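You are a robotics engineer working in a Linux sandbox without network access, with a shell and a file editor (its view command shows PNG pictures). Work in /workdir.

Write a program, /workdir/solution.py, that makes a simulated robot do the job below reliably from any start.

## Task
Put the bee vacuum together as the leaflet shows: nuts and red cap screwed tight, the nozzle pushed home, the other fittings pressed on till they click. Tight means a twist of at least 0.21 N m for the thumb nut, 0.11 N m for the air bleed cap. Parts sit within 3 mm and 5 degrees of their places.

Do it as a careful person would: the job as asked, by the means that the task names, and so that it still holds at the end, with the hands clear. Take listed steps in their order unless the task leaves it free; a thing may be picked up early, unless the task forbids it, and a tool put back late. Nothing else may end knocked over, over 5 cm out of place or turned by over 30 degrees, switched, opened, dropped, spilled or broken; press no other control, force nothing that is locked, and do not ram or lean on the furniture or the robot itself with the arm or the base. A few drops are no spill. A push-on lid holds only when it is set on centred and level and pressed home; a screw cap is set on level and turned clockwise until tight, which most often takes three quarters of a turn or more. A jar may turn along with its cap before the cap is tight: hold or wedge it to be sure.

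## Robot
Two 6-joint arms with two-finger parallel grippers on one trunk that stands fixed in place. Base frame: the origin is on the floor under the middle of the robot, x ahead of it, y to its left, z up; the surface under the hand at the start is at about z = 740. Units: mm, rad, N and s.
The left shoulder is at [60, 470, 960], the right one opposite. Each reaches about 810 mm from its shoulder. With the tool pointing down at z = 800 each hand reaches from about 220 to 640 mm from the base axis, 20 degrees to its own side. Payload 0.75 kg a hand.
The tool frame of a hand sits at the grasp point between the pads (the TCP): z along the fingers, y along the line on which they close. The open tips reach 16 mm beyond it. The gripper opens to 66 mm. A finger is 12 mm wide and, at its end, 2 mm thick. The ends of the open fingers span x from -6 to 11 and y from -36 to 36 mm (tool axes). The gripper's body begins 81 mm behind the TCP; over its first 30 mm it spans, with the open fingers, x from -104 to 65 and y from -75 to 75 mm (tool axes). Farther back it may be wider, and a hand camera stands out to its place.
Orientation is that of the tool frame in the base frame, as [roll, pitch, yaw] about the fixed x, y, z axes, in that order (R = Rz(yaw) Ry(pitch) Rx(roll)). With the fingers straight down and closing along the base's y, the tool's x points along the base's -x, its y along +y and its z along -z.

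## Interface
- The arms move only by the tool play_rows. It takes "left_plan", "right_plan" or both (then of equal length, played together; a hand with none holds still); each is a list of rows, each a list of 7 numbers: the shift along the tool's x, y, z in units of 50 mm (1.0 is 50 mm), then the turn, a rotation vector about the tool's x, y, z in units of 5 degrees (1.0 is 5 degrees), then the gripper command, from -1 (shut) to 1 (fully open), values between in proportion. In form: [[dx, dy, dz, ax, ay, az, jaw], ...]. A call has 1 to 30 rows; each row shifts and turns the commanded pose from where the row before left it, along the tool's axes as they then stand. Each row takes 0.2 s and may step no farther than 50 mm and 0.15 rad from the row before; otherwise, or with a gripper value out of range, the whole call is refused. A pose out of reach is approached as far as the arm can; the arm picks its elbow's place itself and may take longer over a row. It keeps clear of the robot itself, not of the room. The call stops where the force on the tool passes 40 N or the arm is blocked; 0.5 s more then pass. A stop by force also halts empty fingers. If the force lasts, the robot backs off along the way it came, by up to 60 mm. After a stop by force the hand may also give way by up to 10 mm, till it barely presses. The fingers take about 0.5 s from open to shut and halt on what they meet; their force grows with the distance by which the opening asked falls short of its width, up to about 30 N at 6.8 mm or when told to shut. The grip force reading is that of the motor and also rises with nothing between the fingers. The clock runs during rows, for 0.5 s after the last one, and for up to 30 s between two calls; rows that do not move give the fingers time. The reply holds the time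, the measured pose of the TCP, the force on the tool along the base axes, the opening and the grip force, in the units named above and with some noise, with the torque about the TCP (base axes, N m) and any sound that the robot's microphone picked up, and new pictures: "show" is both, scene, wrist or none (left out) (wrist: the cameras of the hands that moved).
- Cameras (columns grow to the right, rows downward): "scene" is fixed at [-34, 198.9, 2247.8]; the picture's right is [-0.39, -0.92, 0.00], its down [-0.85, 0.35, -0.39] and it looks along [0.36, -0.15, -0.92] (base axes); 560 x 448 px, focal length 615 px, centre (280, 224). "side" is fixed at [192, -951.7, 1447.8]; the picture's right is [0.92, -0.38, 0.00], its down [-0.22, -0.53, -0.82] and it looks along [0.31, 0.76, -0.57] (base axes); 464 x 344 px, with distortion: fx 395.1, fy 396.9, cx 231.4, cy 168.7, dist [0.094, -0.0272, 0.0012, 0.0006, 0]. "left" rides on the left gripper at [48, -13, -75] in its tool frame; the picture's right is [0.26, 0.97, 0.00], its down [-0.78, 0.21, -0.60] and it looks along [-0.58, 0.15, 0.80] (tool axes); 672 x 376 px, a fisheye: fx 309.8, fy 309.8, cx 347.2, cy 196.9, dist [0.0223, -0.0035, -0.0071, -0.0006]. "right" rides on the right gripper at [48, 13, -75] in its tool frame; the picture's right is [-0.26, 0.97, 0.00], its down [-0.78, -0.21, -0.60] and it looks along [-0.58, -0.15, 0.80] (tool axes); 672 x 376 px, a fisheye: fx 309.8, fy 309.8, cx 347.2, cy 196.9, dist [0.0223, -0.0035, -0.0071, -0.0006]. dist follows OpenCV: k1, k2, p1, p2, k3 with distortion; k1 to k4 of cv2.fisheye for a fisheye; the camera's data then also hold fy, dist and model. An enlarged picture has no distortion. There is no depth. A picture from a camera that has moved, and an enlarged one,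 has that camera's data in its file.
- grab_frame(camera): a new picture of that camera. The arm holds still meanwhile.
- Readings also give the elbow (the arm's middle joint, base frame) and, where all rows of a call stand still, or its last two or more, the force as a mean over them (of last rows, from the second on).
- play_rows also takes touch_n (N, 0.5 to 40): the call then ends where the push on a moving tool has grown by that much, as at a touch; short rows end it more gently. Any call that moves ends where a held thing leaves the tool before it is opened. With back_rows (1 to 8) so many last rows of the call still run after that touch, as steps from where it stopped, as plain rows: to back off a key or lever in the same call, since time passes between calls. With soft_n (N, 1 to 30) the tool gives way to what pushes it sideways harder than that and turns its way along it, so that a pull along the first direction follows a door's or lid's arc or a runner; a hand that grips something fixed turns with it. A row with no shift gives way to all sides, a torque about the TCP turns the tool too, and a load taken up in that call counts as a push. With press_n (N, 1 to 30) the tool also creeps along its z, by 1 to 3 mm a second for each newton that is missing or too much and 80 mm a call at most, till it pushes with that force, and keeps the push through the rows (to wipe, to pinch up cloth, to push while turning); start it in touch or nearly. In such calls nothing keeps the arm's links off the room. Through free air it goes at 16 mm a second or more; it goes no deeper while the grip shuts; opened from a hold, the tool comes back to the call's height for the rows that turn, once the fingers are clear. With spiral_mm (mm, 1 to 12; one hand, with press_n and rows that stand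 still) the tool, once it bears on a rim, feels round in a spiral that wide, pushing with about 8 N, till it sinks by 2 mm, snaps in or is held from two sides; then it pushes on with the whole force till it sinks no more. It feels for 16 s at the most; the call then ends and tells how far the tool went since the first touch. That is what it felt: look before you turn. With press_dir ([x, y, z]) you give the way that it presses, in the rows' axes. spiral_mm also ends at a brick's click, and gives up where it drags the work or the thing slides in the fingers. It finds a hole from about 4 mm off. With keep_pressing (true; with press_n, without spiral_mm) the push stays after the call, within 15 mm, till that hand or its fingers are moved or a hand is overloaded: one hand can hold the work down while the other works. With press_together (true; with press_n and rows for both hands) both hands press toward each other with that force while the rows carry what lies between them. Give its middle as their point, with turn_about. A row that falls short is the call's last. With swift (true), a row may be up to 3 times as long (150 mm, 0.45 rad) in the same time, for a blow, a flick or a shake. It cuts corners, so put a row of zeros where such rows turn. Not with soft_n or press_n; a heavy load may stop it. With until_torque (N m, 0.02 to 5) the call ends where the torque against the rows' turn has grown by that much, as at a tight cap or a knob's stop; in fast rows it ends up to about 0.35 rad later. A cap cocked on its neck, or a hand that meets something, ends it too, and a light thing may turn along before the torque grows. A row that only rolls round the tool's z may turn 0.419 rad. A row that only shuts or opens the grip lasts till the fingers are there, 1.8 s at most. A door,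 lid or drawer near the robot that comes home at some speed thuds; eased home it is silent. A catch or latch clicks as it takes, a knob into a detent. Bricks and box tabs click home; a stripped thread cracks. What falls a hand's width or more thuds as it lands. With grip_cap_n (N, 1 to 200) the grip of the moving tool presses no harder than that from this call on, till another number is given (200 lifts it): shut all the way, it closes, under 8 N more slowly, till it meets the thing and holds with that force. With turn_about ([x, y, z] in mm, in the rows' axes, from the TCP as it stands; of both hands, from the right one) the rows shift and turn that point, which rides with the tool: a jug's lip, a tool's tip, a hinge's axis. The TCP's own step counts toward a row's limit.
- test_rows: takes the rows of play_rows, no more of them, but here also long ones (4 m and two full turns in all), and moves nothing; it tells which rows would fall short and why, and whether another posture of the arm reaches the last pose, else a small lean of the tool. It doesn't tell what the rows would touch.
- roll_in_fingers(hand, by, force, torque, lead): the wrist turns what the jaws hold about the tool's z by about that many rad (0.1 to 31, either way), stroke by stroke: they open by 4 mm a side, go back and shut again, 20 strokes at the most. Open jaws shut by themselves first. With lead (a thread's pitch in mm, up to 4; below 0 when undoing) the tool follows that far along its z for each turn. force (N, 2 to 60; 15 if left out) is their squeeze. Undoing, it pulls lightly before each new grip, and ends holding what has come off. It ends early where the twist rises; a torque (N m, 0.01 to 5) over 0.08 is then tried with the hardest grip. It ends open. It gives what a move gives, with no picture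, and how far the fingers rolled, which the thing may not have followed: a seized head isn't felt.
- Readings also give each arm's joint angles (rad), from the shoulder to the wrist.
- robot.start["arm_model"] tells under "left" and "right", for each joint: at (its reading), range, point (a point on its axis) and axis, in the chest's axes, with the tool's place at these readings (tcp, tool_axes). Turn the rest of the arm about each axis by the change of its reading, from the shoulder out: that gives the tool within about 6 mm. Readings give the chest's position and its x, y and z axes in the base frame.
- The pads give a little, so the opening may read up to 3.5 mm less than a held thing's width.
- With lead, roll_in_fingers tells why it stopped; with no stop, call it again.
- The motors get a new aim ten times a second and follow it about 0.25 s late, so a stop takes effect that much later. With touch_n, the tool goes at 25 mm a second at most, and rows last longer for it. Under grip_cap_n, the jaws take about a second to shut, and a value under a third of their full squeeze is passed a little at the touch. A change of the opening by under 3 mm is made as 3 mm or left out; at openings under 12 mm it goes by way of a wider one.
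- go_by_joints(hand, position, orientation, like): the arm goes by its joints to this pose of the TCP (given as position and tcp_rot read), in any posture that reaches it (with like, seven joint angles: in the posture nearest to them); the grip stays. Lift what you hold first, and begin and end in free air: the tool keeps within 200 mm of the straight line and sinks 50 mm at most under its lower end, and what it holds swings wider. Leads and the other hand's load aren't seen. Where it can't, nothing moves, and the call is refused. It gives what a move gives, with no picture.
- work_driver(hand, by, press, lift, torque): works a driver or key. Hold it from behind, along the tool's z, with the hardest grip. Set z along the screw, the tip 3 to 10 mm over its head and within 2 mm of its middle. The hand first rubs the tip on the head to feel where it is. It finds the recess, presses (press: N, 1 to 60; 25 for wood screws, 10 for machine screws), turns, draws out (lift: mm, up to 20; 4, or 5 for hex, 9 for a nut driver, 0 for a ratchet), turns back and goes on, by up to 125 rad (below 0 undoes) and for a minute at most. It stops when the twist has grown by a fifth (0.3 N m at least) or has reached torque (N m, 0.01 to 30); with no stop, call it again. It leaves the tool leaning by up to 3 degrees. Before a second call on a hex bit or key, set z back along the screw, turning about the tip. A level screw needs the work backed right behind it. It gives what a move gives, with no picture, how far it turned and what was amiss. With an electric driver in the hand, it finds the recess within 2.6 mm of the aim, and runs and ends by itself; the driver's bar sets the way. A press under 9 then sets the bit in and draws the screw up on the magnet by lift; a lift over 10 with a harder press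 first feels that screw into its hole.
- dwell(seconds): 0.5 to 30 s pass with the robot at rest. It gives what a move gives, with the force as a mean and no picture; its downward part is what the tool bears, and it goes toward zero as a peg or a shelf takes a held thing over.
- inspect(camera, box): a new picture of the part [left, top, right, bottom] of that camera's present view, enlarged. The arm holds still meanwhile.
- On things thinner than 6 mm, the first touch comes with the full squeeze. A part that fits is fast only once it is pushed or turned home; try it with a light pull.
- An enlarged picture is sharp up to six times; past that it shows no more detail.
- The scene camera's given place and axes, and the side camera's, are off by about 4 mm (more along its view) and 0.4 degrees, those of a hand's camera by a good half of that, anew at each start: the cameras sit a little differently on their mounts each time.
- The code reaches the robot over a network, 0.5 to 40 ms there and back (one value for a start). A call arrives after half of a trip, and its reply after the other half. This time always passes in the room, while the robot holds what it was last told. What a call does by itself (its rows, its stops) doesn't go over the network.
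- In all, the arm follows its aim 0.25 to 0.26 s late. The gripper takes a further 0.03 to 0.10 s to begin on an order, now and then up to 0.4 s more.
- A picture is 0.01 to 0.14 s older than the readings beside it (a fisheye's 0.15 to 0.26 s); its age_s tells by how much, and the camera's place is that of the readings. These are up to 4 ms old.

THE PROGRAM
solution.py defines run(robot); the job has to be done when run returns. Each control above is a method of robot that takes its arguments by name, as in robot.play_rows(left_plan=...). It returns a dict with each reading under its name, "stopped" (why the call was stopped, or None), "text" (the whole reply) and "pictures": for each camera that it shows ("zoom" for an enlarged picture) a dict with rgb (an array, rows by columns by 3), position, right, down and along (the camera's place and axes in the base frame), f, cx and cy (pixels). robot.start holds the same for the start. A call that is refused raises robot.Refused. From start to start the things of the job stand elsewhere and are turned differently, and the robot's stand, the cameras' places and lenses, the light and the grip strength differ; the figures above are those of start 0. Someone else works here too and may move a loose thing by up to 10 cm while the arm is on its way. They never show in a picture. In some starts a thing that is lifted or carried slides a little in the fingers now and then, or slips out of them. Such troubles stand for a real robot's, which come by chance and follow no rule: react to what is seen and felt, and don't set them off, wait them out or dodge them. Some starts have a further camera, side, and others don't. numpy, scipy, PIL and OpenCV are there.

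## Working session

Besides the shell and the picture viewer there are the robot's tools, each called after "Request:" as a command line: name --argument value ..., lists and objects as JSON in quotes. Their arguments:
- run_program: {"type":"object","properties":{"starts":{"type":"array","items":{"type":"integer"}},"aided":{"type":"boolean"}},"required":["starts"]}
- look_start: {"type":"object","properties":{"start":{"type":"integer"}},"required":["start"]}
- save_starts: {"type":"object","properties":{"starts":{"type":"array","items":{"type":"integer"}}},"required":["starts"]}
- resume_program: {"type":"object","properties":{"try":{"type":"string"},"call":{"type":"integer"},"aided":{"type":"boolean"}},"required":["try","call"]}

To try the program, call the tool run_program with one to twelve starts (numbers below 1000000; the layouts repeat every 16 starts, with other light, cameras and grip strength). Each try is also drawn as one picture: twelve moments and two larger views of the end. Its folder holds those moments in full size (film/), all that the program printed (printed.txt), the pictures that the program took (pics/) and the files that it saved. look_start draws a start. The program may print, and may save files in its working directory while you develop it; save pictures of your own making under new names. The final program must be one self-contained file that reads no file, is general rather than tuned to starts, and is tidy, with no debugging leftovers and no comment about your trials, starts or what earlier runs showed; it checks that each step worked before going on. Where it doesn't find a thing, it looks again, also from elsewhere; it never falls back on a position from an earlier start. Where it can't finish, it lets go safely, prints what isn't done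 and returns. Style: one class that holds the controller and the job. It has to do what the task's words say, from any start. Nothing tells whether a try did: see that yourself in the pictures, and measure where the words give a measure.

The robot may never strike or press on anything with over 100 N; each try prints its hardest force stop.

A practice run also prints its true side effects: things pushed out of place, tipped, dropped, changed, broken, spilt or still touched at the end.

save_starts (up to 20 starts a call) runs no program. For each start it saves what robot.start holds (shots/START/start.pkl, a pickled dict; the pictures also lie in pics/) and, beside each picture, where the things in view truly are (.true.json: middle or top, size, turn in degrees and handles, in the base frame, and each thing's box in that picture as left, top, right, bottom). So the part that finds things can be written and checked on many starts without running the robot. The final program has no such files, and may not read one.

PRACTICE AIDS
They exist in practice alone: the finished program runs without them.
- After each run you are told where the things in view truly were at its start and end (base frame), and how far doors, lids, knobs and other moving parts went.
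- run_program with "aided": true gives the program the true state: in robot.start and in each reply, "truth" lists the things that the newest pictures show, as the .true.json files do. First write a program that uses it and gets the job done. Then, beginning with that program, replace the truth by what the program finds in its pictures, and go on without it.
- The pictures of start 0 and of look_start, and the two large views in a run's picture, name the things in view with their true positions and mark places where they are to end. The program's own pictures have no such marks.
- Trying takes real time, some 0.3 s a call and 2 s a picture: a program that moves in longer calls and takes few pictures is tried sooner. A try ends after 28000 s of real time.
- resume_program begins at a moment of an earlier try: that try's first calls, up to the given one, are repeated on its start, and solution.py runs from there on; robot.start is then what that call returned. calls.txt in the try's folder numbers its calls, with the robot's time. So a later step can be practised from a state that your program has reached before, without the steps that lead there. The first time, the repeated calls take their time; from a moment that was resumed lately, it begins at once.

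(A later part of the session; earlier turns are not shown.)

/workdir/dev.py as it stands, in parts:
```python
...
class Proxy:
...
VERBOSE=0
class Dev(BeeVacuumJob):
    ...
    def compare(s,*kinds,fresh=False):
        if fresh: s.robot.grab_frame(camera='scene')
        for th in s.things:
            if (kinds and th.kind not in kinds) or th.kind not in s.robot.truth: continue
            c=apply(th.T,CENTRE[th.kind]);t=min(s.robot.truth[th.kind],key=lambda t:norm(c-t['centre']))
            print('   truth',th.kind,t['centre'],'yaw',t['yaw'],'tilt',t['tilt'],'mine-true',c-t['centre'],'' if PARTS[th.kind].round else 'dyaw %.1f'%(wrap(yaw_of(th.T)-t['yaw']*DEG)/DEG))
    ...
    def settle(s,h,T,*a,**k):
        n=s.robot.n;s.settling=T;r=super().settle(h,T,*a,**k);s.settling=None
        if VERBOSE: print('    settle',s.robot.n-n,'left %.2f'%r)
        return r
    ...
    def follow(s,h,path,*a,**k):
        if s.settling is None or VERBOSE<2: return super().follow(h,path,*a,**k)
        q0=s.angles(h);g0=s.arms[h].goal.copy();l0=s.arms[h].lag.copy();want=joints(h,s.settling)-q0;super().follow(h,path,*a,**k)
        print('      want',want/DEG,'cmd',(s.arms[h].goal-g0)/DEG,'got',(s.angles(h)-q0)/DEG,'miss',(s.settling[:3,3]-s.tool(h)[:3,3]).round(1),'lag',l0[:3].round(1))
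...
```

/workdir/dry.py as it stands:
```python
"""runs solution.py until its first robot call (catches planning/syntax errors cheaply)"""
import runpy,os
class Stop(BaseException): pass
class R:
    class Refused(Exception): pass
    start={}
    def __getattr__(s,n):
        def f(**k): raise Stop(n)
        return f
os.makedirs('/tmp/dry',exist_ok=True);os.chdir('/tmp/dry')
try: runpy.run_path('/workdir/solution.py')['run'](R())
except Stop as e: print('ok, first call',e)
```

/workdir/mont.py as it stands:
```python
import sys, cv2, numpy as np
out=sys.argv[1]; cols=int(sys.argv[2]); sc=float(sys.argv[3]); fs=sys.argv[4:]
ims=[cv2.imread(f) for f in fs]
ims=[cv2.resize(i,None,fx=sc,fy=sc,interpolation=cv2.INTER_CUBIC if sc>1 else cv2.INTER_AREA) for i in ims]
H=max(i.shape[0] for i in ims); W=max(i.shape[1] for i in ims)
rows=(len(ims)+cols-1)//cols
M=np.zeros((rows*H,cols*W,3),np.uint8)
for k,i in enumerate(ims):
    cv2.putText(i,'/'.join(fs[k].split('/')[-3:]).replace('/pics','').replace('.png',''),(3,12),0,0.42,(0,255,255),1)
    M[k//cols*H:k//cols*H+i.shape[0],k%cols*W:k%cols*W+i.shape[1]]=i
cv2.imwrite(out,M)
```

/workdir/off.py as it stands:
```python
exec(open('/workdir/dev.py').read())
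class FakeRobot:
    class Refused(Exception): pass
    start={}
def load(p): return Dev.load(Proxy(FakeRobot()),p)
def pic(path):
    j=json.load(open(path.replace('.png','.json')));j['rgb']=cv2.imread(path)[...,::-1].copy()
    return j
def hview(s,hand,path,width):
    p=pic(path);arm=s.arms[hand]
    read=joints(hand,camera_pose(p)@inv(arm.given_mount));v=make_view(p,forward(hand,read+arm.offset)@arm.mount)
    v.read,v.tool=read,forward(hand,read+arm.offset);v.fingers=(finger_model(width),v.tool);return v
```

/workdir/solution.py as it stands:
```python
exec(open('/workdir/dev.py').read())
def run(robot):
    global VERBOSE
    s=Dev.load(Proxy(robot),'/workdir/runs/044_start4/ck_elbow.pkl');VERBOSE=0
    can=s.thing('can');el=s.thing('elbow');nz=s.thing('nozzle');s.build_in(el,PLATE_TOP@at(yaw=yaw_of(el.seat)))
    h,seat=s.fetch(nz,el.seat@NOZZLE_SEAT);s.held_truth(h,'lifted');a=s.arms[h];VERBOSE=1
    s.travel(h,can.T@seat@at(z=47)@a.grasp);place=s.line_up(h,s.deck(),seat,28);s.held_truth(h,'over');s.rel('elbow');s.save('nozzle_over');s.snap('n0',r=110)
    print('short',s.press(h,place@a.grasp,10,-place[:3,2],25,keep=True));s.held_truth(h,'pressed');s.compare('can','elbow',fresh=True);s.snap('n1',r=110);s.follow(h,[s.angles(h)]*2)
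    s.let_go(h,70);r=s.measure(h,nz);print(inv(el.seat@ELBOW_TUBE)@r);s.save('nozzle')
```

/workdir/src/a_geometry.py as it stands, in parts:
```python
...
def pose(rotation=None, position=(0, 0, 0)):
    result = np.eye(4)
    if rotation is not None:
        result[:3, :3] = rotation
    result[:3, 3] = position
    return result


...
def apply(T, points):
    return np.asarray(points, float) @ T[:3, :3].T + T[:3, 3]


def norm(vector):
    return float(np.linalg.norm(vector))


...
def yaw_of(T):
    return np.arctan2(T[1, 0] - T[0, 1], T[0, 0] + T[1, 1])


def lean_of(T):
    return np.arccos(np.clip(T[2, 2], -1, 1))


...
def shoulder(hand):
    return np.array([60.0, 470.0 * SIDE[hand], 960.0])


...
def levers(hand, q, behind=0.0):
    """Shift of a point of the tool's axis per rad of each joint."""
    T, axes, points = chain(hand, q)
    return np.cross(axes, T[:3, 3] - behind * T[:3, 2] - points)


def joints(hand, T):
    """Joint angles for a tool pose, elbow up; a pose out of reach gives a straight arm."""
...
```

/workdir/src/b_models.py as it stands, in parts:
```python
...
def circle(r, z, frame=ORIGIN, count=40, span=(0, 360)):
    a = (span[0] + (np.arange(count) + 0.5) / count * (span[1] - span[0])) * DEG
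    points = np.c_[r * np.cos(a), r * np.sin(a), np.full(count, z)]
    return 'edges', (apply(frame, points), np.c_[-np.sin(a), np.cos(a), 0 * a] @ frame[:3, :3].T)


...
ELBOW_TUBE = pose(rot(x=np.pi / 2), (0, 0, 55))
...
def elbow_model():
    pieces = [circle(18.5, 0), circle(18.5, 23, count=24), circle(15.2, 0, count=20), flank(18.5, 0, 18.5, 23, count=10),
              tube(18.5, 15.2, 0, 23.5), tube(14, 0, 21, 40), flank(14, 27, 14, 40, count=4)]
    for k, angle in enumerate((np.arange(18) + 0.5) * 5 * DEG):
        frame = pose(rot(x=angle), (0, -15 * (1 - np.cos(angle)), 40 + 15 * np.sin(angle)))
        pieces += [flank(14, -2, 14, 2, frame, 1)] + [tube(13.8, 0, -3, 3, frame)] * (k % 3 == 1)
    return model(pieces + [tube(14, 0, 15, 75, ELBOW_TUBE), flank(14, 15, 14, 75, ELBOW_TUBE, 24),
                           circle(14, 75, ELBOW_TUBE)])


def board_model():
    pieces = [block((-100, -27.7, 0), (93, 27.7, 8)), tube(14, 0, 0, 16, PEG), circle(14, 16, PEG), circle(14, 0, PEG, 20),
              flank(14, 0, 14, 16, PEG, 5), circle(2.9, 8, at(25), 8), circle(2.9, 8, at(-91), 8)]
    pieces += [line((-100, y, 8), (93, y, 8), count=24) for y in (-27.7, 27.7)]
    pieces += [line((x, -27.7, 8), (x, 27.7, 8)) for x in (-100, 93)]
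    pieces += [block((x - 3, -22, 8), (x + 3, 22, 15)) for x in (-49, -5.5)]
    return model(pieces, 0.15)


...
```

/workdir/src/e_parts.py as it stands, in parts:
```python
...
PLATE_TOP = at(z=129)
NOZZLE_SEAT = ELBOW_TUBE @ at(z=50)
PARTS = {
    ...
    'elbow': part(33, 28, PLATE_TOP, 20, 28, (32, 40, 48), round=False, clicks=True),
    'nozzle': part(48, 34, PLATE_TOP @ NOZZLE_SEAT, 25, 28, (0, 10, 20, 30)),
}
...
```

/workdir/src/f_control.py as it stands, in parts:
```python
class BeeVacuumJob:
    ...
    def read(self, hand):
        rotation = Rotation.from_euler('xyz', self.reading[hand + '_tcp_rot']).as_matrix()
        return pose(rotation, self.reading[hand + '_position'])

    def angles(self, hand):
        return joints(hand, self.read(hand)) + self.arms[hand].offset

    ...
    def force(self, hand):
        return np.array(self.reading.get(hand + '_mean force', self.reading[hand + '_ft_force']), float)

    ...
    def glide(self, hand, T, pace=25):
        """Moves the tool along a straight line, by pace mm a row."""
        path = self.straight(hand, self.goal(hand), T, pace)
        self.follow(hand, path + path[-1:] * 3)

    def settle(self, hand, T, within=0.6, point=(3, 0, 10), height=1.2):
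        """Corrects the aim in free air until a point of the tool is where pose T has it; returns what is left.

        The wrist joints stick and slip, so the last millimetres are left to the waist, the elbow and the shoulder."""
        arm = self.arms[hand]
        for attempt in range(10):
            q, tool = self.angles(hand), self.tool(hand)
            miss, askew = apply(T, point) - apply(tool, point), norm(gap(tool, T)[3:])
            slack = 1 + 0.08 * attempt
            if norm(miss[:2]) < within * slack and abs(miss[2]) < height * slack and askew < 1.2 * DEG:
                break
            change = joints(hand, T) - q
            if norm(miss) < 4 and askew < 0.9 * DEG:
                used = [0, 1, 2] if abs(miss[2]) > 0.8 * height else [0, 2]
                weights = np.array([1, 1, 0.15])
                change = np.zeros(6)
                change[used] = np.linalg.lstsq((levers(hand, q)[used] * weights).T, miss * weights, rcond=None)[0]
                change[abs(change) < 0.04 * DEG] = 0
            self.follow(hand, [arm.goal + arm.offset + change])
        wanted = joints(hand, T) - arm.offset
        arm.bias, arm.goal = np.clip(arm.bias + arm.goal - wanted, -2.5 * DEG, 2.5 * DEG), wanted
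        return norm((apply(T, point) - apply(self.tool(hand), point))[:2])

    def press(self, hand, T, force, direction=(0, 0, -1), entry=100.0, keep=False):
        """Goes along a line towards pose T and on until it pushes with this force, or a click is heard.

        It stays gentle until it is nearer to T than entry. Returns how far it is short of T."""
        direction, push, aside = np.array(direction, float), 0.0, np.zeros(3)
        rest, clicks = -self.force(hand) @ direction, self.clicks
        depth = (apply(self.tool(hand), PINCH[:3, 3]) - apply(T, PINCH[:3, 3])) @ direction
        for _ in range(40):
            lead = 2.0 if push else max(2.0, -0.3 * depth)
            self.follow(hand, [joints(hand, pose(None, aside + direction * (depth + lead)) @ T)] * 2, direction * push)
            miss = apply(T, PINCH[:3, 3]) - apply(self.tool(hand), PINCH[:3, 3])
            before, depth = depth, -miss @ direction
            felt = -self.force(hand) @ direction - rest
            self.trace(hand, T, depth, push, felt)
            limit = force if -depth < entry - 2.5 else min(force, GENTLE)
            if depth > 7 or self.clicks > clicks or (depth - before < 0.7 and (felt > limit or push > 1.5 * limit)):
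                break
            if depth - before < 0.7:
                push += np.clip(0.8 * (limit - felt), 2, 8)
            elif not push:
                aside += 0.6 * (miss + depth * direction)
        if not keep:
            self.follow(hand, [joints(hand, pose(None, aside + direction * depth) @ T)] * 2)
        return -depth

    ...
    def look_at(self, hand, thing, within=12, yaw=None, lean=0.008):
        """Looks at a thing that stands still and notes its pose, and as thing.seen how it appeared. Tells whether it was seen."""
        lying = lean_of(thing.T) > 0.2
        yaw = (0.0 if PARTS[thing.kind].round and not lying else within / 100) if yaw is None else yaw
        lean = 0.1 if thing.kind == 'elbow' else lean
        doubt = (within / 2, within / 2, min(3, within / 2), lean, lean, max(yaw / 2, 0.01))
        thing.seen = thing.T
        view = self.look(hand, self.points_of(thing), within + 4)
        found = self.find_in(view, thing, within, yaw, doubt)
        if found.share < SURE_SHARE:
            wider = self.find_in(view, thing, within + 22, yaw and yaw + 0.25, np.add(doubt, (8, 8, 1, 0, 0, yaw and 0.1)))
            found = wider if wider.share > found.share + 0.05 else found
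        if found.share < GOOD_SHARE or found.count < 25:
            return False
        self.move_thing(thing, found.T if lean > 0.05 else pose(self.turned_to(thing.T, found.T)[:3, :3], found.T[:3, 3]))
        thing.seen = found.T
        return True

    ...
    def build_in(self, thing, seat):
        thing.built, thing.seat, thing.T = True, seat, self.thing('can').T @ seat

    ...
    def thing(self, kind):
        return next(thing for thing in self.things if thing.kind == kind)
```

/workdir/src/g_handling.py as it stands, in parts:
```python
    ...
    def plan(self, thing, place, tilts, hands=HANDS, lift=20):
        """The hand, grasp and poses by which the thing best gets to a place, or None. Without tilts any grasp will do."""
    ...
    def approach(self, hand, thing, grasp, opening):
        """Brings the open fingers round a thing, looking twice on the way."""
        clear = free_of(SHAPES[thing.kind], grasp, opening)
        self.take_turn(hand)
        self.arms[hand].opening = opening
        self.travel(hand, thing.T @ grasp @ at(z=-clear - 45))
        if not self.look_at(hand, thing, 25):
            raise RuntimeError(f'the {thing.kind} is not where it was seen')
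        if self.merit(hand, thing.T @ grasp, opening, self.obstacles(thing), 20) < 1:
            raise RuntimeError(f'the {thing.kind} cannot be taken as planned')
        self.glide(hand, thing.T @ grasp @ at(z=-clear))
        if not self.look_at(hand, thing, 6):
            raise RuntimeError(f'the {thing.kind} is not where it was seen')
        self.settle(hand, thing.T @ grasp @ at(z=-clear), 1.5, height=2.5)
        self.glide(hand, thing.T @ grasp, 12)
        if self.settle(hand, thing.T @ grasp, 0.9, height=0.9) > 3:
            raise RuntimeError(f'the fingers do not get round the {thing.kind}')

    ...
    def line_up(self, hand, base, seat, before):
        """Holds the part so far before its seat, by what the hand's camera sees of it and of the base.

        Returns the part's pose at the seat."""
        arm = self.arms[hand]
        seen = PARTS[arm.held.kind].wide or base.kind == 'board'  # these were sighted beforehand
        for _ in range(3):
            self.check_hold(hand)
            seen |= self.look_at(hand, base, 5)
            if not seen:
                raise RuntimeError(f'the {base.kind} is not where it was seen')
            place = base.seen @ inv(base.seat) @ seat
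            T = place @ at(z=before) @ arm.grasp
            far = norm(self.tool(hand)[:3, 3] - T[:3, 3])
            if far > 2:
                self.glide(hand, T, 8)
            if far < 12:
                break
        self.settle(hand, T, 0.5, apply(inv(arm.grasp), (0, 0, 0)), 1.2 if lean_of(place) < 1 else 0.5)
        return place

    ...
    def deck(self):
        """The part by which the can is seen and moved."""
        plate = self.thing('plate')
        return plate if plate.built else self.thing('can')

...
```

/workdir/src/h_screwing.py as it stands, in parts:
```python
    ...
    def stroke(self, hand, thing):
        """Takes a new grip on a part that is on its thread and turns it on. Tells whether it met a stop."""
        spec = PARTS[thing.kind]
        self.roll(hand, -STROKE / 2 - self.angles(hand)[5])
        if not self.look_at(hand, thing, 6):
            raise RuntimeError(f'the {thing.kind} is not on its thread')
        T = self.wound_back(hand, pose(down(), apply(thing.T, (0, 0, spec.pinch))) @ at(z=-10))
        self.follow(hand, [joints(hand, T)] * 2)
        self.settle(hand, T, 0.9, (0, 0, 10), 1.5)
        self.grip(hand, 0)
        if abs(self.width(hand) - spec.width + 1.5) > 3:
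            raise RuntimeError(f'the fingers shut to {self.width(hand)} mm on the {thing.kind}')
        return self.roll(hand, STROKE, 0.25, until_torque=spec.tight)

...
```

Request:
resume_program --try "044_start4" --call 1018 --aided true

```text
start 4: the program crashed; ended at 1580 s after 9 calls; force stops 0; side effects: none; picture: runs/046_start4/film.png
truly, at the start (base frame, mm): vacuum can middle [392.0, -127.0, 808.0], turned -173.0 degrees; mesh catch cage middle [659.0, 71.0, 790.0], turned -175.0 degrees; seal ring middle [392.0, 157.0, 744.0], turned -83.0 degrees; vacuum top plate middle [388.0, -362.0, 753.0], turned -87.0 degrees; fan filter middle [411.0, 303.0, 749.0], turned 109.0 degrees; suction nozzle middle [450.0, -534.0, 765.0], turned -90.0 degrees; catch cage top middle [570.0, 236.0, 751.0], turned -72.0 degrees; thumb nut middle [527.0, 50.0, 748.0], turned 92.0 degrees; thumb nut middle [456.0, 396.0, 748.0], turned -51.0 degrees; thumb nut middle [268.0, 64.0, 748.0], turned -101.0 degrees; air bleed cap middle [554.0, 350.0, 748.0], turned -16.0 degrees; fan motor middle [684.0, -578.0, 777.0], turned 127.0 degrees; exhaust muffler middle [356.0, -574.0, 753.0], turned -10.0 degrees; battery pack middle [583.0, -134.0, 765.0], turned -6.0 degrees; inlet elbow middle [524.0, -667.0, 761.0], turned 33.0 degrees
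truly, at the end (base frame, mm): vacuum can middle [395.0, 81.0, 808.0], turned 21.0 degrees; seal ring middle [401.0, 69.0, 859.0], turned 97.0 degrees; vacuum top plate middle [395.0, 82.0, 876.0], turned 21.0 degrees; suction nozzle middle [450.0, -534.0, 765.0], turned -90.0 degrees; thumb nut middle [365.0, 161.0, 877.0], turned 171.0 degrees; thumb nut middle [325.0, 5.0, 877.0], turned -80.0 degrees; thumb nut middle [497.0, 70.0, 877.0], turned 156.0 degrees; air bleed cap middle [420.0, 16.0, 877.0], turned 114.0 degrees; fan motor middle [350.0, 77.0, 907.0], turned -160.0 degrees; exhaust muffler middle [350.0, 77.0, 947.0], turned -84.0 degrees; battery pack middle [438.0, 106.0, 895.0], turned -160.0 degrees; inlet elbow middle [410.0, 43.0, 903.0], turned 20.0 degrees; bee vacuum leaflet middle [818.0, -306.0, 873.0], turned -92.0 degrees
 take nozzle right at [ 500.  -531.5] tilt 0 clock 1562.5
Traceback (most recent call last):
  File "solution.py", line 6, in run
    h,seat=s.fetch(nz,el.seat@NOZZLE_SEAT);s.held_truth(h,'lifted');a=s.arms[h];VERBOSE=1
           ~~~~~~~^^^^^^^^^^^^^^^^^^^^^^^^
  File "/workdir/job.py", line 1271, in fetch
  File "<string>", line 81, in take
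  File "/workdir/job.py", line 1097, in take
RuntimeError: the fingers shut to 43.9 mm on the nozzle
```

```bash
cd /workdir && ls runs/046_start4/ov; python3 mont.py v/a.png 3 0.7 runs/046_start4/ov/*.jpg; cat > t2.py <<'E'
exec(open('/workdir/off.py').read())
s=load('/workdir/runs/044_start4/ck_elbow.pkl');can=s.thing('can');el=s.thing('elbow');nz=s.thing('nozzle');s.build_in(el,PLATE_TOP@at(yaw=yaw_of(el.seat)))
p=s.plan(nz,can.T@el.seat@NOZZLE_SEAT,PARTS['nozzle'].tilts,HANDS,47);print(p.merit,p.tilt,p.start@p.grasp,joints('right',p.start@p.grasp),p.end@p.grasp,joints('right',p.end@p.grasp))
E
python3 t2.py
```

```text
000.jpg
001.jpg
5.316159132703792 0 [[  -1.     0.     0.   455. ]
 [   0.     1.     0.  -531.5]
 [  -0.     0.    -1.   774.3]
 [   0.     0.     0.     1. ]] [-0.15  0.5   1.9   0.    0.75 -0.15] [[  0.35  -0.9    0.24 433.96]
 [ -0.94  -0.34   0.09 -17.5 ]
 [ -0.    -0.26  -0.97 932.31]
 [  0.     0.     0.     1.  ]] [ 0.93  0.72  0.91 -0.15  1.29 -0.98]
```

View /workdir/v/a.png

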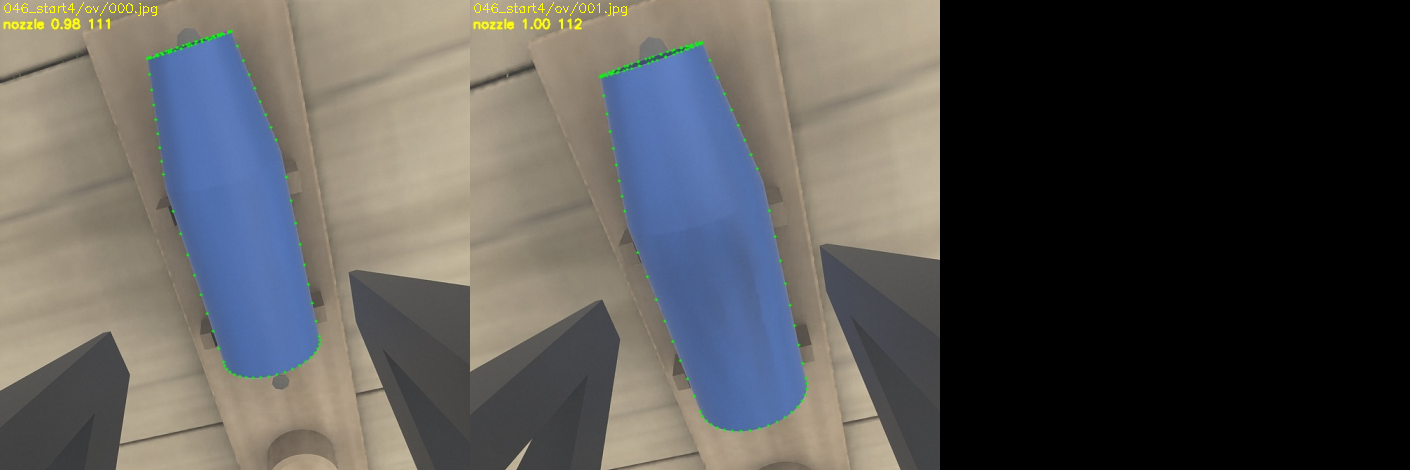

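```bash
cd /workdir && sed -i "s/'nozzle': part(48,/'nozzle': part(33,/" src/e_parts.py && sed -i "s/block((x - 3, -22, 8), (x + 3, 22, 15))/block((x - 3, -22.5, 8), (x + 3, 22.5, 21))/" src/b_models.py && python3 dry.py
```

```text
 take nozzle right at [ 500.  -531.5] tilt 0 clock 1562.5
ok, first call play_rows
```

Request:
resume_program --try "044_start4" --call 1018 --aided true

```text
start 4: the program crashed; ended at 1590 s after 16 calls; force stops 0; side effects: bv nozzle is still touched; picture: runs/047_start4/film.png
truly, at the start (base frame, mm): vacuum can middle [392.0, -127.0, 808.0], turned -173.0 degrees; mesh catch cage middle [659.0, 71.0, 790.0], turned -175.0 degrees; seal ring middle [392.0, 157.0, 744.0], turned -83.0 degrees; vacuum top plate middle [388.0, -362.0, 753.0], turned -87.0 degrees; fan filter middle [411.0, 303.0, 749.0], turned 109.0 degrees; suction nozzle middle [450.0, -534.0, 765.0], turned -90.0 degrees; catch cage top middle [570.0, 236.0, 751.0], turned -72.0 degrees; thumb nut middle [527.0, 50.0, 748.0], turned 92.0 degrees; thumb nut middle [456.0, 396.0, 748.0], turned -51.0 degrees; thumb nut middle [268.0, 64.0, 748.0], turned -101.0 degrees; air bleed cap middle [554.0, 350.0, 748.0], turned -16.0 degrees; fan motor middle [684.0, -578.0, 777.0], turned 127.0 degrees; exhaust muffler middle [356.0, -574.0, 753.0], turned -10.0 degrees; battery pack middle [583.0, -134.0, 765.0], turned -6.0 degrees; inlet elbow middle [524.0, -667.0, 761.0], turned 33.0 degrees
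truly, at the end (base frame, mm): vacuum can middle [395.0, 81.0, 808.0], turned 21.0 degrees; seal ring middle [401.0, 69.0, 859.0], turned 97.0 degrees; vacuum top plate middle [395.0, 82.0, 876.0], turned 21.0 degrees; suction nozzle middle [449.0, -64.0, 923.0], turned 21.0 degrees; thumb nut middle [365.0, 161.0, 877.0], turned 171.0 degrees; thumb nut middle [325.0, 5.0, 877.0], turned -80.0 degrees; thumb nut middle [497.0, 70.0, 877.0], turned 156.0 degrees; air bleed cap middle [420.0, 16.0, 877.0], turned 114.0 degrees; fan motor middle [350.0, 77.0, 907.0], turned -160.0 degrees; exhaust muffler middle [350.0, 77.0, 947.0], turned -84.0 degrees; battery pack middle [438.0, 106.0, 895.0], turned -160.0 degrees; inlet elbow middle [410.0, 43.0, 903.0], turned 20.0 degrees
 take nozzle right at [ 500.  -531.5] tilt 0 clock 1562.5
   width 32.8 grasp off [ 0.65 -0.07  0.61 -0.2  -0.01  0.68]
   held lifted true [450.0, -533.0, 788.0] -90.0 90 mine [ 454.9 -530.8  786.4] 0.2 89.6
    fit ov003 nozzle 1.00 n50 [434.3 -17.4 921. ] lean 90.2
    fit ov004 plate 0.80 n16 [401.4  74.7 860.5] lean 0.0
Traceback (most recent call last):
  File "solution.py", line 7, in run
    s.travel(h,can.T@seat@at(z=47)@a.grasp);place=s.line_up(h,s.deck(),seat,28);s.held_truth(h,'over');s.rel('elbow');s.save('nozzle_over');s.snap('n0',r=110)
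                                                  ~~~~~~~~~^^^^^^^^^^^^^^^^^^^^
  File "/workdir/job.py", line 1142, in line_up
RuntimeError: the plate is not where it was seen
```

```bash
cd /workdir && python3 mont.py v/a.png 3 0.9 runs/047_start4/ov/00[2-4].jpg
```

```text
(no output)
```

View /workdir/v/a.png

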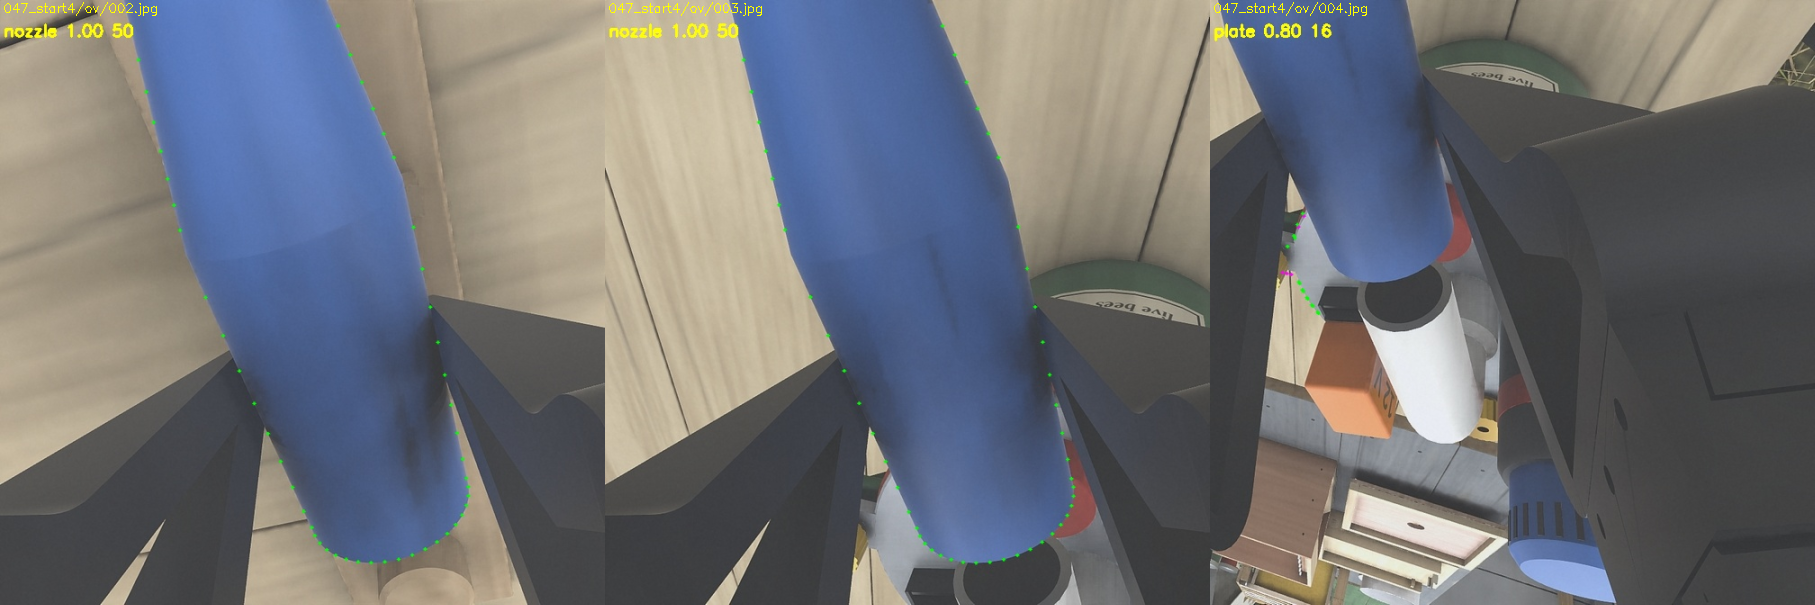

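```bash
cd /workdir && python3 - <<'E'
def sub(f,a,b):
    s=open(f).read();assert s.count(a)==1,(f,a,s.count(a));open(f,'w').write(s.replace(a,b))
sub('src/b_models.py',"circle(14, 75, ELBOW_TUBE)])","circle(14, 75, ELBOW_TUBE), circle(11.4, 75, ELBOW_TUBE, 24)])")
sub('src/f_control.py',"lean = 0.1 if thing.kind == 'elbow' else lean","lean = 0.1 if thing.kind == 'elbow' and not thing.built else lean")
sub('solution.py',"s.line_up(h,s.deck(),seat,28)","s.line_up(h,el,seat,28)")
E
python3 dry.py
```

```text
 take nozzle right at [ 500.  -531.5] tilt 0 clock 1562.5
ok, first call play_rows
```

Request:
resume_program --try "044_start4" --call 1018 --aided true

```text
start 4: the program ran to its end; ended at 1620 s after 57 calls; force stops 0; side effects: none; picture: runs/048_start4/film.png
truly, at the start (base frame, mm): vacuum can middle [392.0, -127.0, 808.0], turned -173.0 degrees; mesh catch cage middle [659.0, 71.0, 790.0], turned -175.0 degrees; seal ring middle [392.0, 157.0, 744.0], turned -83.0 degrees; vacuum top plate middle [388.0, -362.0, 753.0], turned -87.0 degrees; fan filter middle [411.0, 303.0, 749.0], turned 109.0 degrees; suction nozzle middle [450.0, -534.0, 765.0], turned -90.0 degrees; catch cage top middle [570.0, 236.0, 751.0], turned -72.0 degrees; thumb nut middle [527.0, 50.0, 748.0], turned 92.0 degrees; thumb nut middle [456.0, 396.0, 748.0], turned -51.0 degrees; thumb nut middle [268.0, 64.0, 748.0], turned -101.0 degrees; air bleed cap middle [554.0, 350.0, 748.0], turned -16.0 degrees; fan motor middle [684.0, -578.0, 777.0], turned 127.0 degrees; exhaust muffler middle [356.0, -574.0, 753.0], turned -10.0 degrees; battery pack middle [583.0, -134.0, 765.0], turned -6.0 degrees; inlet elbow middle [524.0, -667.0, 761.0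], turned 33.0 degrees
truly, at the end (base frame, mm): vacuum can middle [395.0, 82.0, 808.0], turned 21.0 degrees; seal ring middle [401.0, 70.0, 859.0], turned 97.0 degrees; vacuum top plate middle [395.0, 83.0, 876.0], turned 21.0 degrees; suction nozzle middle [442.0, -22.0, 917.0], turned 22.0 degrees; thumb nut middle [365.0, 161.0, 877.0], turned 171.0 degrees; thumb nut middle [325.0, 5.0, 877.0], turned -80.0 degrees; thumb nut middle [497.0, 71.0, 877.0], turned 156.0 degrees; air bleed cap middle [420.0, 17.0, 877.0], turned 114.0 degrees; fan motor middle [350.0, 77.0, 907.0], turned -160.0 degrees; exhaust muffler middle [350.0, 77.0, 947.0], turned -84.0 degrees; battery pack middle [438.0, 106.0, 895.0], turned -160.0 degrees; inlet elbow middle [413.0, 43.0, 904.0], turned 26.0 degrees
 take nozzle right at [ 500.  -531.5] tilt 0 clock 1562.5
   width 32.9 grasp off [-0.49  0.02 -0.37 -0.05 -0.48  0.42]
   held lifted true [449.0, -534.0, 788.0] -90.0 90 mine [ 454.1 -531.2  786.6] -0.1 89.6
    fit ov003 nozzle 1.00 n50 [437.9 -16.2 920.6] lean 90.3
    fit ov004 elbow 1.00 n109 [401.4  73.7 867.7] lean 0.3
    fit ov005 nozzle 1.00 n50 [429.8  -1.3 919.9] lean 90.7
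    fit ov006 elbow 1.00 n86 [401.3  73.6 867.8] lean 0.3
    settle 10 left 2.02
   held over true [442.0, -48.0, 921.0] 20.0 89 mine [445.4 -43.6 919.5] 125.5 89.8
   TRUE on can elbow [  0.9   1.1 128.5] tilt 0 yaw -1
== checkpoint nozzle_over: call 1051, clock 1602.2
     press d -22.7 push 0 felt 3.5 side [  8.  -21.2] [-3. -4.]
     press d -19.6 push 0 felt 4.0 side [  7.8 -18. ] [-2. -5.]
     press d -17.6 push 0 felt 3.8 side [  7.  -16.2] [-2. -5.]
     press d -15.6 push 0 felt 3.8 side [  6.6 -14.2] [-2. -5.]
     press d -15.3 push 0 felt 3.5 side [  6.4 -13.9] [-1. -4.]
  [41 play_rows] heard: pop
     press d -14.4 push 5 felt -1.3 side [  6.3 -13. ] [3. 3.]
     press d -5.6 push 5 felt -1.9 side [-0.9 -6.4] [1. 3.]
     press d 0.6 push 5 felt 3.7 side [-2.  -0.2] [-3. -5.]
     press d 0.7 push 5 felt 6.5 side [1.4 1.2] [-3. -8.]
     press d 0.8 push 8 felt 4.6 side [1.8 1.5] [-0. -5.]
     press d 1.0 push 12 felt 7.9 side [2.4 1.9] [-2. -9.]
     press d 1.6 push 14 felt 8.2 side [2.8 2.7] [-1. -9.]
     press d 2.1 push 16 felt 5.6 side [3.6 3.5] [ 0. -6.]
short -2.1282751635353385
   held pressed true [435.0, -16.0, 929.0] 20.0 90 mine [438.2 -12.1 927.2] 126.3 90.9
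   truth can [395.0, 82.0, 808.0] yaw 21.0 tilt 0 mine-true [ 3.14  2.94 -1.35] dyaw -0.3
   truth elbow [411.0, 46.0, 907.0] yaw 22.0 tilt 4 mine-true [ 0.33  0.88 -4.72] dyaw -1.5
    fit ov007 plate 0.84 n59 [401.2  73.9 862.3] lean 0.2
    fit ov008 nozzle 1.00 n33 [425.3  23.2 922.3] lean 97.8
   measured nozzle (array([  4.49, -55.88, 183.12]), 'lean 97.7')
[[-0.27 -0.96  0.06  4.56]
 [ 0.95 -0.28 -0.13 -0.88]
 [ 0.15  0.02  0.99 55.88]
 [ 0.    0.    0.    1.  ]]
== checkpoint nozzle: call 1075, clock 1619.6
```

```bash
cd /workdir
sed -i "s/ELBOW_TUBE @ at(z=50)/ELBOW_TUBE @ at(z=55)/; s/NOZZLE_SEAT, 25, 28/NOZZLE_SEAT, 20, 28/" src/e_parts.py
python3 - <<'E'
def sub(f,a,b):
    s=open(f).read();assert s.count(a)==1,(f,a,s.count(a));open(f,'w').write(s.replace(a,b))
s=open('/workdir/src/f_control.py').read()
a=s.index("    def settle(self");b=s.index("    def press(self")
s=s[:a]+'''    def settle(self, hand, T, within=0.6, along=1.2, point=(3, 0, 10), axes=np.eye(3)):
        """Corrects the aim in free air until a point of the tool is where pose T has it; returns what is left.

        The limits hold across and along the last of the axes. The wrist joints stick and slip,
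        so the last millimetres are left to the waist, the elbow and the shoulder."""
        arm = self.arms[hand]
        for attempt in range(11):
            q, tool = self.angles(hand), self.tool(hand)
            miss, askew = (apply(T, point) - apply(tool, point)) @ axes, norm(gap(tool, T)[3:])
            slack = 1 + 0.08 * attempt
            if attempt == 10 or (norm(miss[:2]) < within * slack and abs(miss[2]) < along * slack and askew < 1.2 * DEG):
                break
            change = joints(hand, T) - q
            if norm(miss) < 4 and askew < 0.9 * DEG:
                used = [0, 1, 2] if abs(miss[2]) > 0.8 * along else [0, 2]
                weights = np.array([1, 1, 0.15])
                change = np.zeros(6)
                change[used] = np.linalg.lstsq((levers(hand, q)[used] @ axes * weights).T, miss * weights, rcond=None)[0]
                change[abs(change) < 0.04 * DEG] = 0
            self.follow(hand, [arm.goal + arm.offset + change])
        wanted = joints(hand, T) - arm.offset
        arm.bias, arm.goal = np.clip(arm.bias + arm.goal - wanted, -2.5 * DEG, 2.5 * DEG), wanted
        return norm(miss[:2])

'''+s[b:]
open('/workdir/src/f_control.py','w').write(s)
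sub('/workdir/src/g_handling.py',"1.5, height=2.5)","1.5, 2.5)")
sub('/workdir/src/g_handling.py',"0.9, height=0.9)","0.9, 0.9)")
sub('/workdir/src/g_handling.py',"self.settle(hand, T, 0.5, apply(inv(arm.grasp), (0, 0, 0)), 1.2 if lean_of(place) < 1 else 0.5)","self.settle(hand, T, 0.5, 1.5, inv(arm.grasp)[:3, 3], place[:3, :3])")
sub('/workdir/src/h_screwing.py',"self.settle(hand, T, 0.9, (0, 0, 10), 1.5)","self.settle(hand, T, 0.9, 1.5, (0, 0, 10))")
E
cat > solution.py <<'E'
exec(open('/workdir/dev.py').read())
def run(robot):
    global VERBOSE
    s=Dev.load(Proxy(robot),'/workdir/runs/048_start4/ck_nozzle_over.pkl');VERBOSE=2
    can=s.thing('can');el=s.thing('elbow');nz=s.thing('nozzle');h='right';a=s.arms[h]
    place=el.seen@NOZZLE_SEAT;A=el.seen[:3,:3]
    s.glide(h,place@at(z=32)@a.grasp,8)
    P=pose(None,A@(7,0,0))@place
    s.glide(h,P@at(z=24)@a.grasp,5);s.settle(h,P@at(z=24)@a.grasp,.5,1.5,inv(a.grasp)[:3,3],place[:3,:3])
    f0=s.force(h);print(f0)
    for k,(z,push) in enumerate([(22,0),(20,0),(18,0)]+[(18,p) for p in range(1,17)]):
        s.follow(h,[joints(h,P@at(z=z)@a.grasp)]*3,push*A[:,1])
        print(z,push,'pos',A.T@(nz.T[:3,3]-P[:3,3]),'force',A.T@(s.force(h)-f0),(s.angles(h)-joints(h,P@at(z=z)@a.grasp))/DEG)
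        if 'pop' in s.reading['text']: break
    s.compare('can','elbow',fresh=True)
E
python3 dry.py
```

```text
ok, first call play_rows
```

Request:
resume_program --try "048_start4" --call 1051 --aided true

```text
start 4: the program ran to its end; ended at 1661 s after 35 calls; force stops 0; side effects: bv nozzle is still touched; picture: runs/049_start4/film.png
truly, at the start (base frame, mm): vacuum can middle [392.0, -127.0, 808.0], turned -173.0 degrees; mesh catch cage middle [659.0, 71.0, 790.0], turned -175.0 degrees; seal ring middle [392.0, 157.0, 744.0], turned -83.0 degrees; vacuum top plate middle [388.0, -362.0, 753.0], turned -87.0 degrees; fan filter middle [411.0, 303.0, 749.0], turned 109.0 degrees; suction nozzle middle [450.0, -534.0, 765.0], turned -90.0 degrees; catch cage top middle [570.0, 236.0, 751.0], turned -72.0 degrees; thumb nut middle [527.0, 50.0, 748.0], turned 92.0 degrees; thumb nut middle [456.0, 396.0, 748.0], turned -51.0 degrees; thumb nut middle [268.0, 64.0, 748.0], turned -101.0 degrees; air bleed cap middle [554.0, 350.0, 748.0], turned -16.0 degrees; fan motor middle [684.0, -578.0, 777.0], turned 127.0 degrees; exhaust muffler middle [356.0, -574.0, 753.0], turned -10.0 degrees; battery pack middle [583.0, -134.0, 765.0], turned -6.0 degrees; inlet elbow middle [524.0, -667.0, 761.0], turned 33.0 degrees
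truly, at the end (base frame, mm): vacuum can middle [395.0, 81.0, 808.0], turned 21.0 degrees; seal ring middle [401.0, 69.0, 859.0], turned 97.0 degrees; vacuum top plate middle [395.0, 82.0, 876.0], turned 21.0 degrees; suction nozzle middle [290.0, -20.0, 1009.0], turned 6.0 degrees; thumb nut middle [365.0, 161.0, 877.0], turned 171.0 degrees; thumb nut middle [325.0, 5.0, 877.0], turned -80.0 degrees; thumb nut middle [497.0, 70.0, 877.0], turned 156.0 degrees; air bleed cap middle [420.0, 16.0, 877.0], turned 114.0 degrees; fan motor middle [350.0, 77.0, 907.0], turned -160.0 degrees; exhaust muffler middle [350.0, 77.0, 947.0], turned -84.0 degrees; battery pack middle [438.0, 106.0, 895.0], turned -160.0 degrees; inlet elbow middle [410.0, 43.0, 903.0], turned 20.0 degrees
   -0.42] got [-0.02 -0.18  0.28 -0.99  0.09 -0.98] miss [137.6  -1.1 -61.5] lag [-0.4  1.  -1. ]
      want [-0.01 11.25 -8.15  0.48 34.75  0.56] cmd [-0.01  0.    0.    0.48  0.    0.56] got [-0.03 -0.7   2.22 -0.28 -0.36 -0.95] miss [137.9  -1.4 -59.2] lag [-1.  1. -1.]
    settle 10 left 125.34
[ 3.4  3.2 -1.3]
22 0 pos [-108.42   31.94   79.57] force [-0.5  -0.53 -0.14] [ -0.05 -15.75  14.22  -0.82 -37.23  -2.01]
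20 0 pos [-109.28   32.7    80.11] force [-3.32 -1.64 -0.31] [ -0.07 -15.81  14.24  -0.86 -37.07  -1.9 ]
18 0 pos [-109.15   33.6    82.35] force [-5.02 -2.26 -0.17] [ -0.12 -15.54  13.06  -0.73 -36.92  -1.14]
18 1 pos [-109.57   35.15   88.54] force [-6.   -2.33  0.55] [  0.04 -15.41  11.46  -0.18 -36.91  -0.24]
18 2 pos [-109.56   35.15   88.7 ] force [-2.53 -1.36  0.65] [  0.03 -15.46  11.55  -0.19 -36.93  -0.39]
18 3 pos [-109.71   35.62   88.91] force [-4.9  -1.68  1.22] [  0.08 -15.4   11.4   -0.13 -36.96  -0.27]
18 4 pos [-109.96   36.58   91.39] force [-5.67 -2.04  0.13] [  0.18 -15.27  10.52   0.08 -36.98   0.36]
18 5 pos [-110.45   37.46   89.63] force [-2.74 -2.18  0.52] [  0.28 -15.24  10.96   0.06 -37.07  -0.08]
18 6 pos [-110.49   37.67   89.74] force [-4.41 -2.94  1.03] [  0.3  -15.17  10.81   0.12 -37.08   0.02]
18 7 pos [-110.55   37.81   89.92] force [-5.29 -1.86  0.92] [  0.31 -15.23  10.81   0.02 -37.11   0.01]
18 8 pos [-110.8    38.53   89.72] force [-4.53 -0.97  0.72] [  0.39 -15.1   10.66   0.17 -37.15   0.18]
18 9 pos [-111.56   39.47   89.62] force [-0.24 -0.65  0.8 ] [  0.49 -15.57  11.61  -0.12 -37.35  -0.42]
18 10 pos [-111.19   39.9    89.87] force [-0.24  0.2   0.7 ] [  0.49 -15.78  11.98  -0.31 -37.59  -1.13]
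18 11 pos [-111.58   40.74   88.37] force [ 0.33 -0.55  0.9 ] [  0.58 -15.78  12.28  -0.43 -37.7   -1.26]
18 12 pos [-111.46   40.86   88.53] force [-4.61 -2.33  1.52] [  0.59 -15.54  11.76  -0.26 -37.64  -0.82]
18 13 pos [-112.45   42.23   88.58] force [-5.99 -2.03  0.03] [  0.76 -15.66  12.01  -0.27 -37.74  -0.81]
18 14 pos [-112.49   42.32   88.93] force [-4.66 -2.28  0.57] [  0.77 -15.55  11.67  -0.26 -37.7   -0.73]
18 15 pos [-113.25   43.92   89.14] force [-2.92 -1.65  0.62] [  0.94 -15.65  11.82  -0.28 -37.87  -0.75]
18 16 pos [-113.23   44.     89.35] force [-3.71 -1.98  0.78] [  0.95 -15.58  11.64  -0.21 -37.86  -0.63]
   truth can [395.0, 81.0, 808.0] yaw 21.0 tilt 0 mine-true [ 3.14  3.94 -1.35] dyaw -0.3
   truth elbow [410.0, 43.0, 903.0] yaw 20.0 tilt 0 mine-true [ 1.33  3.88 -0.72] dyaw 0.5
```

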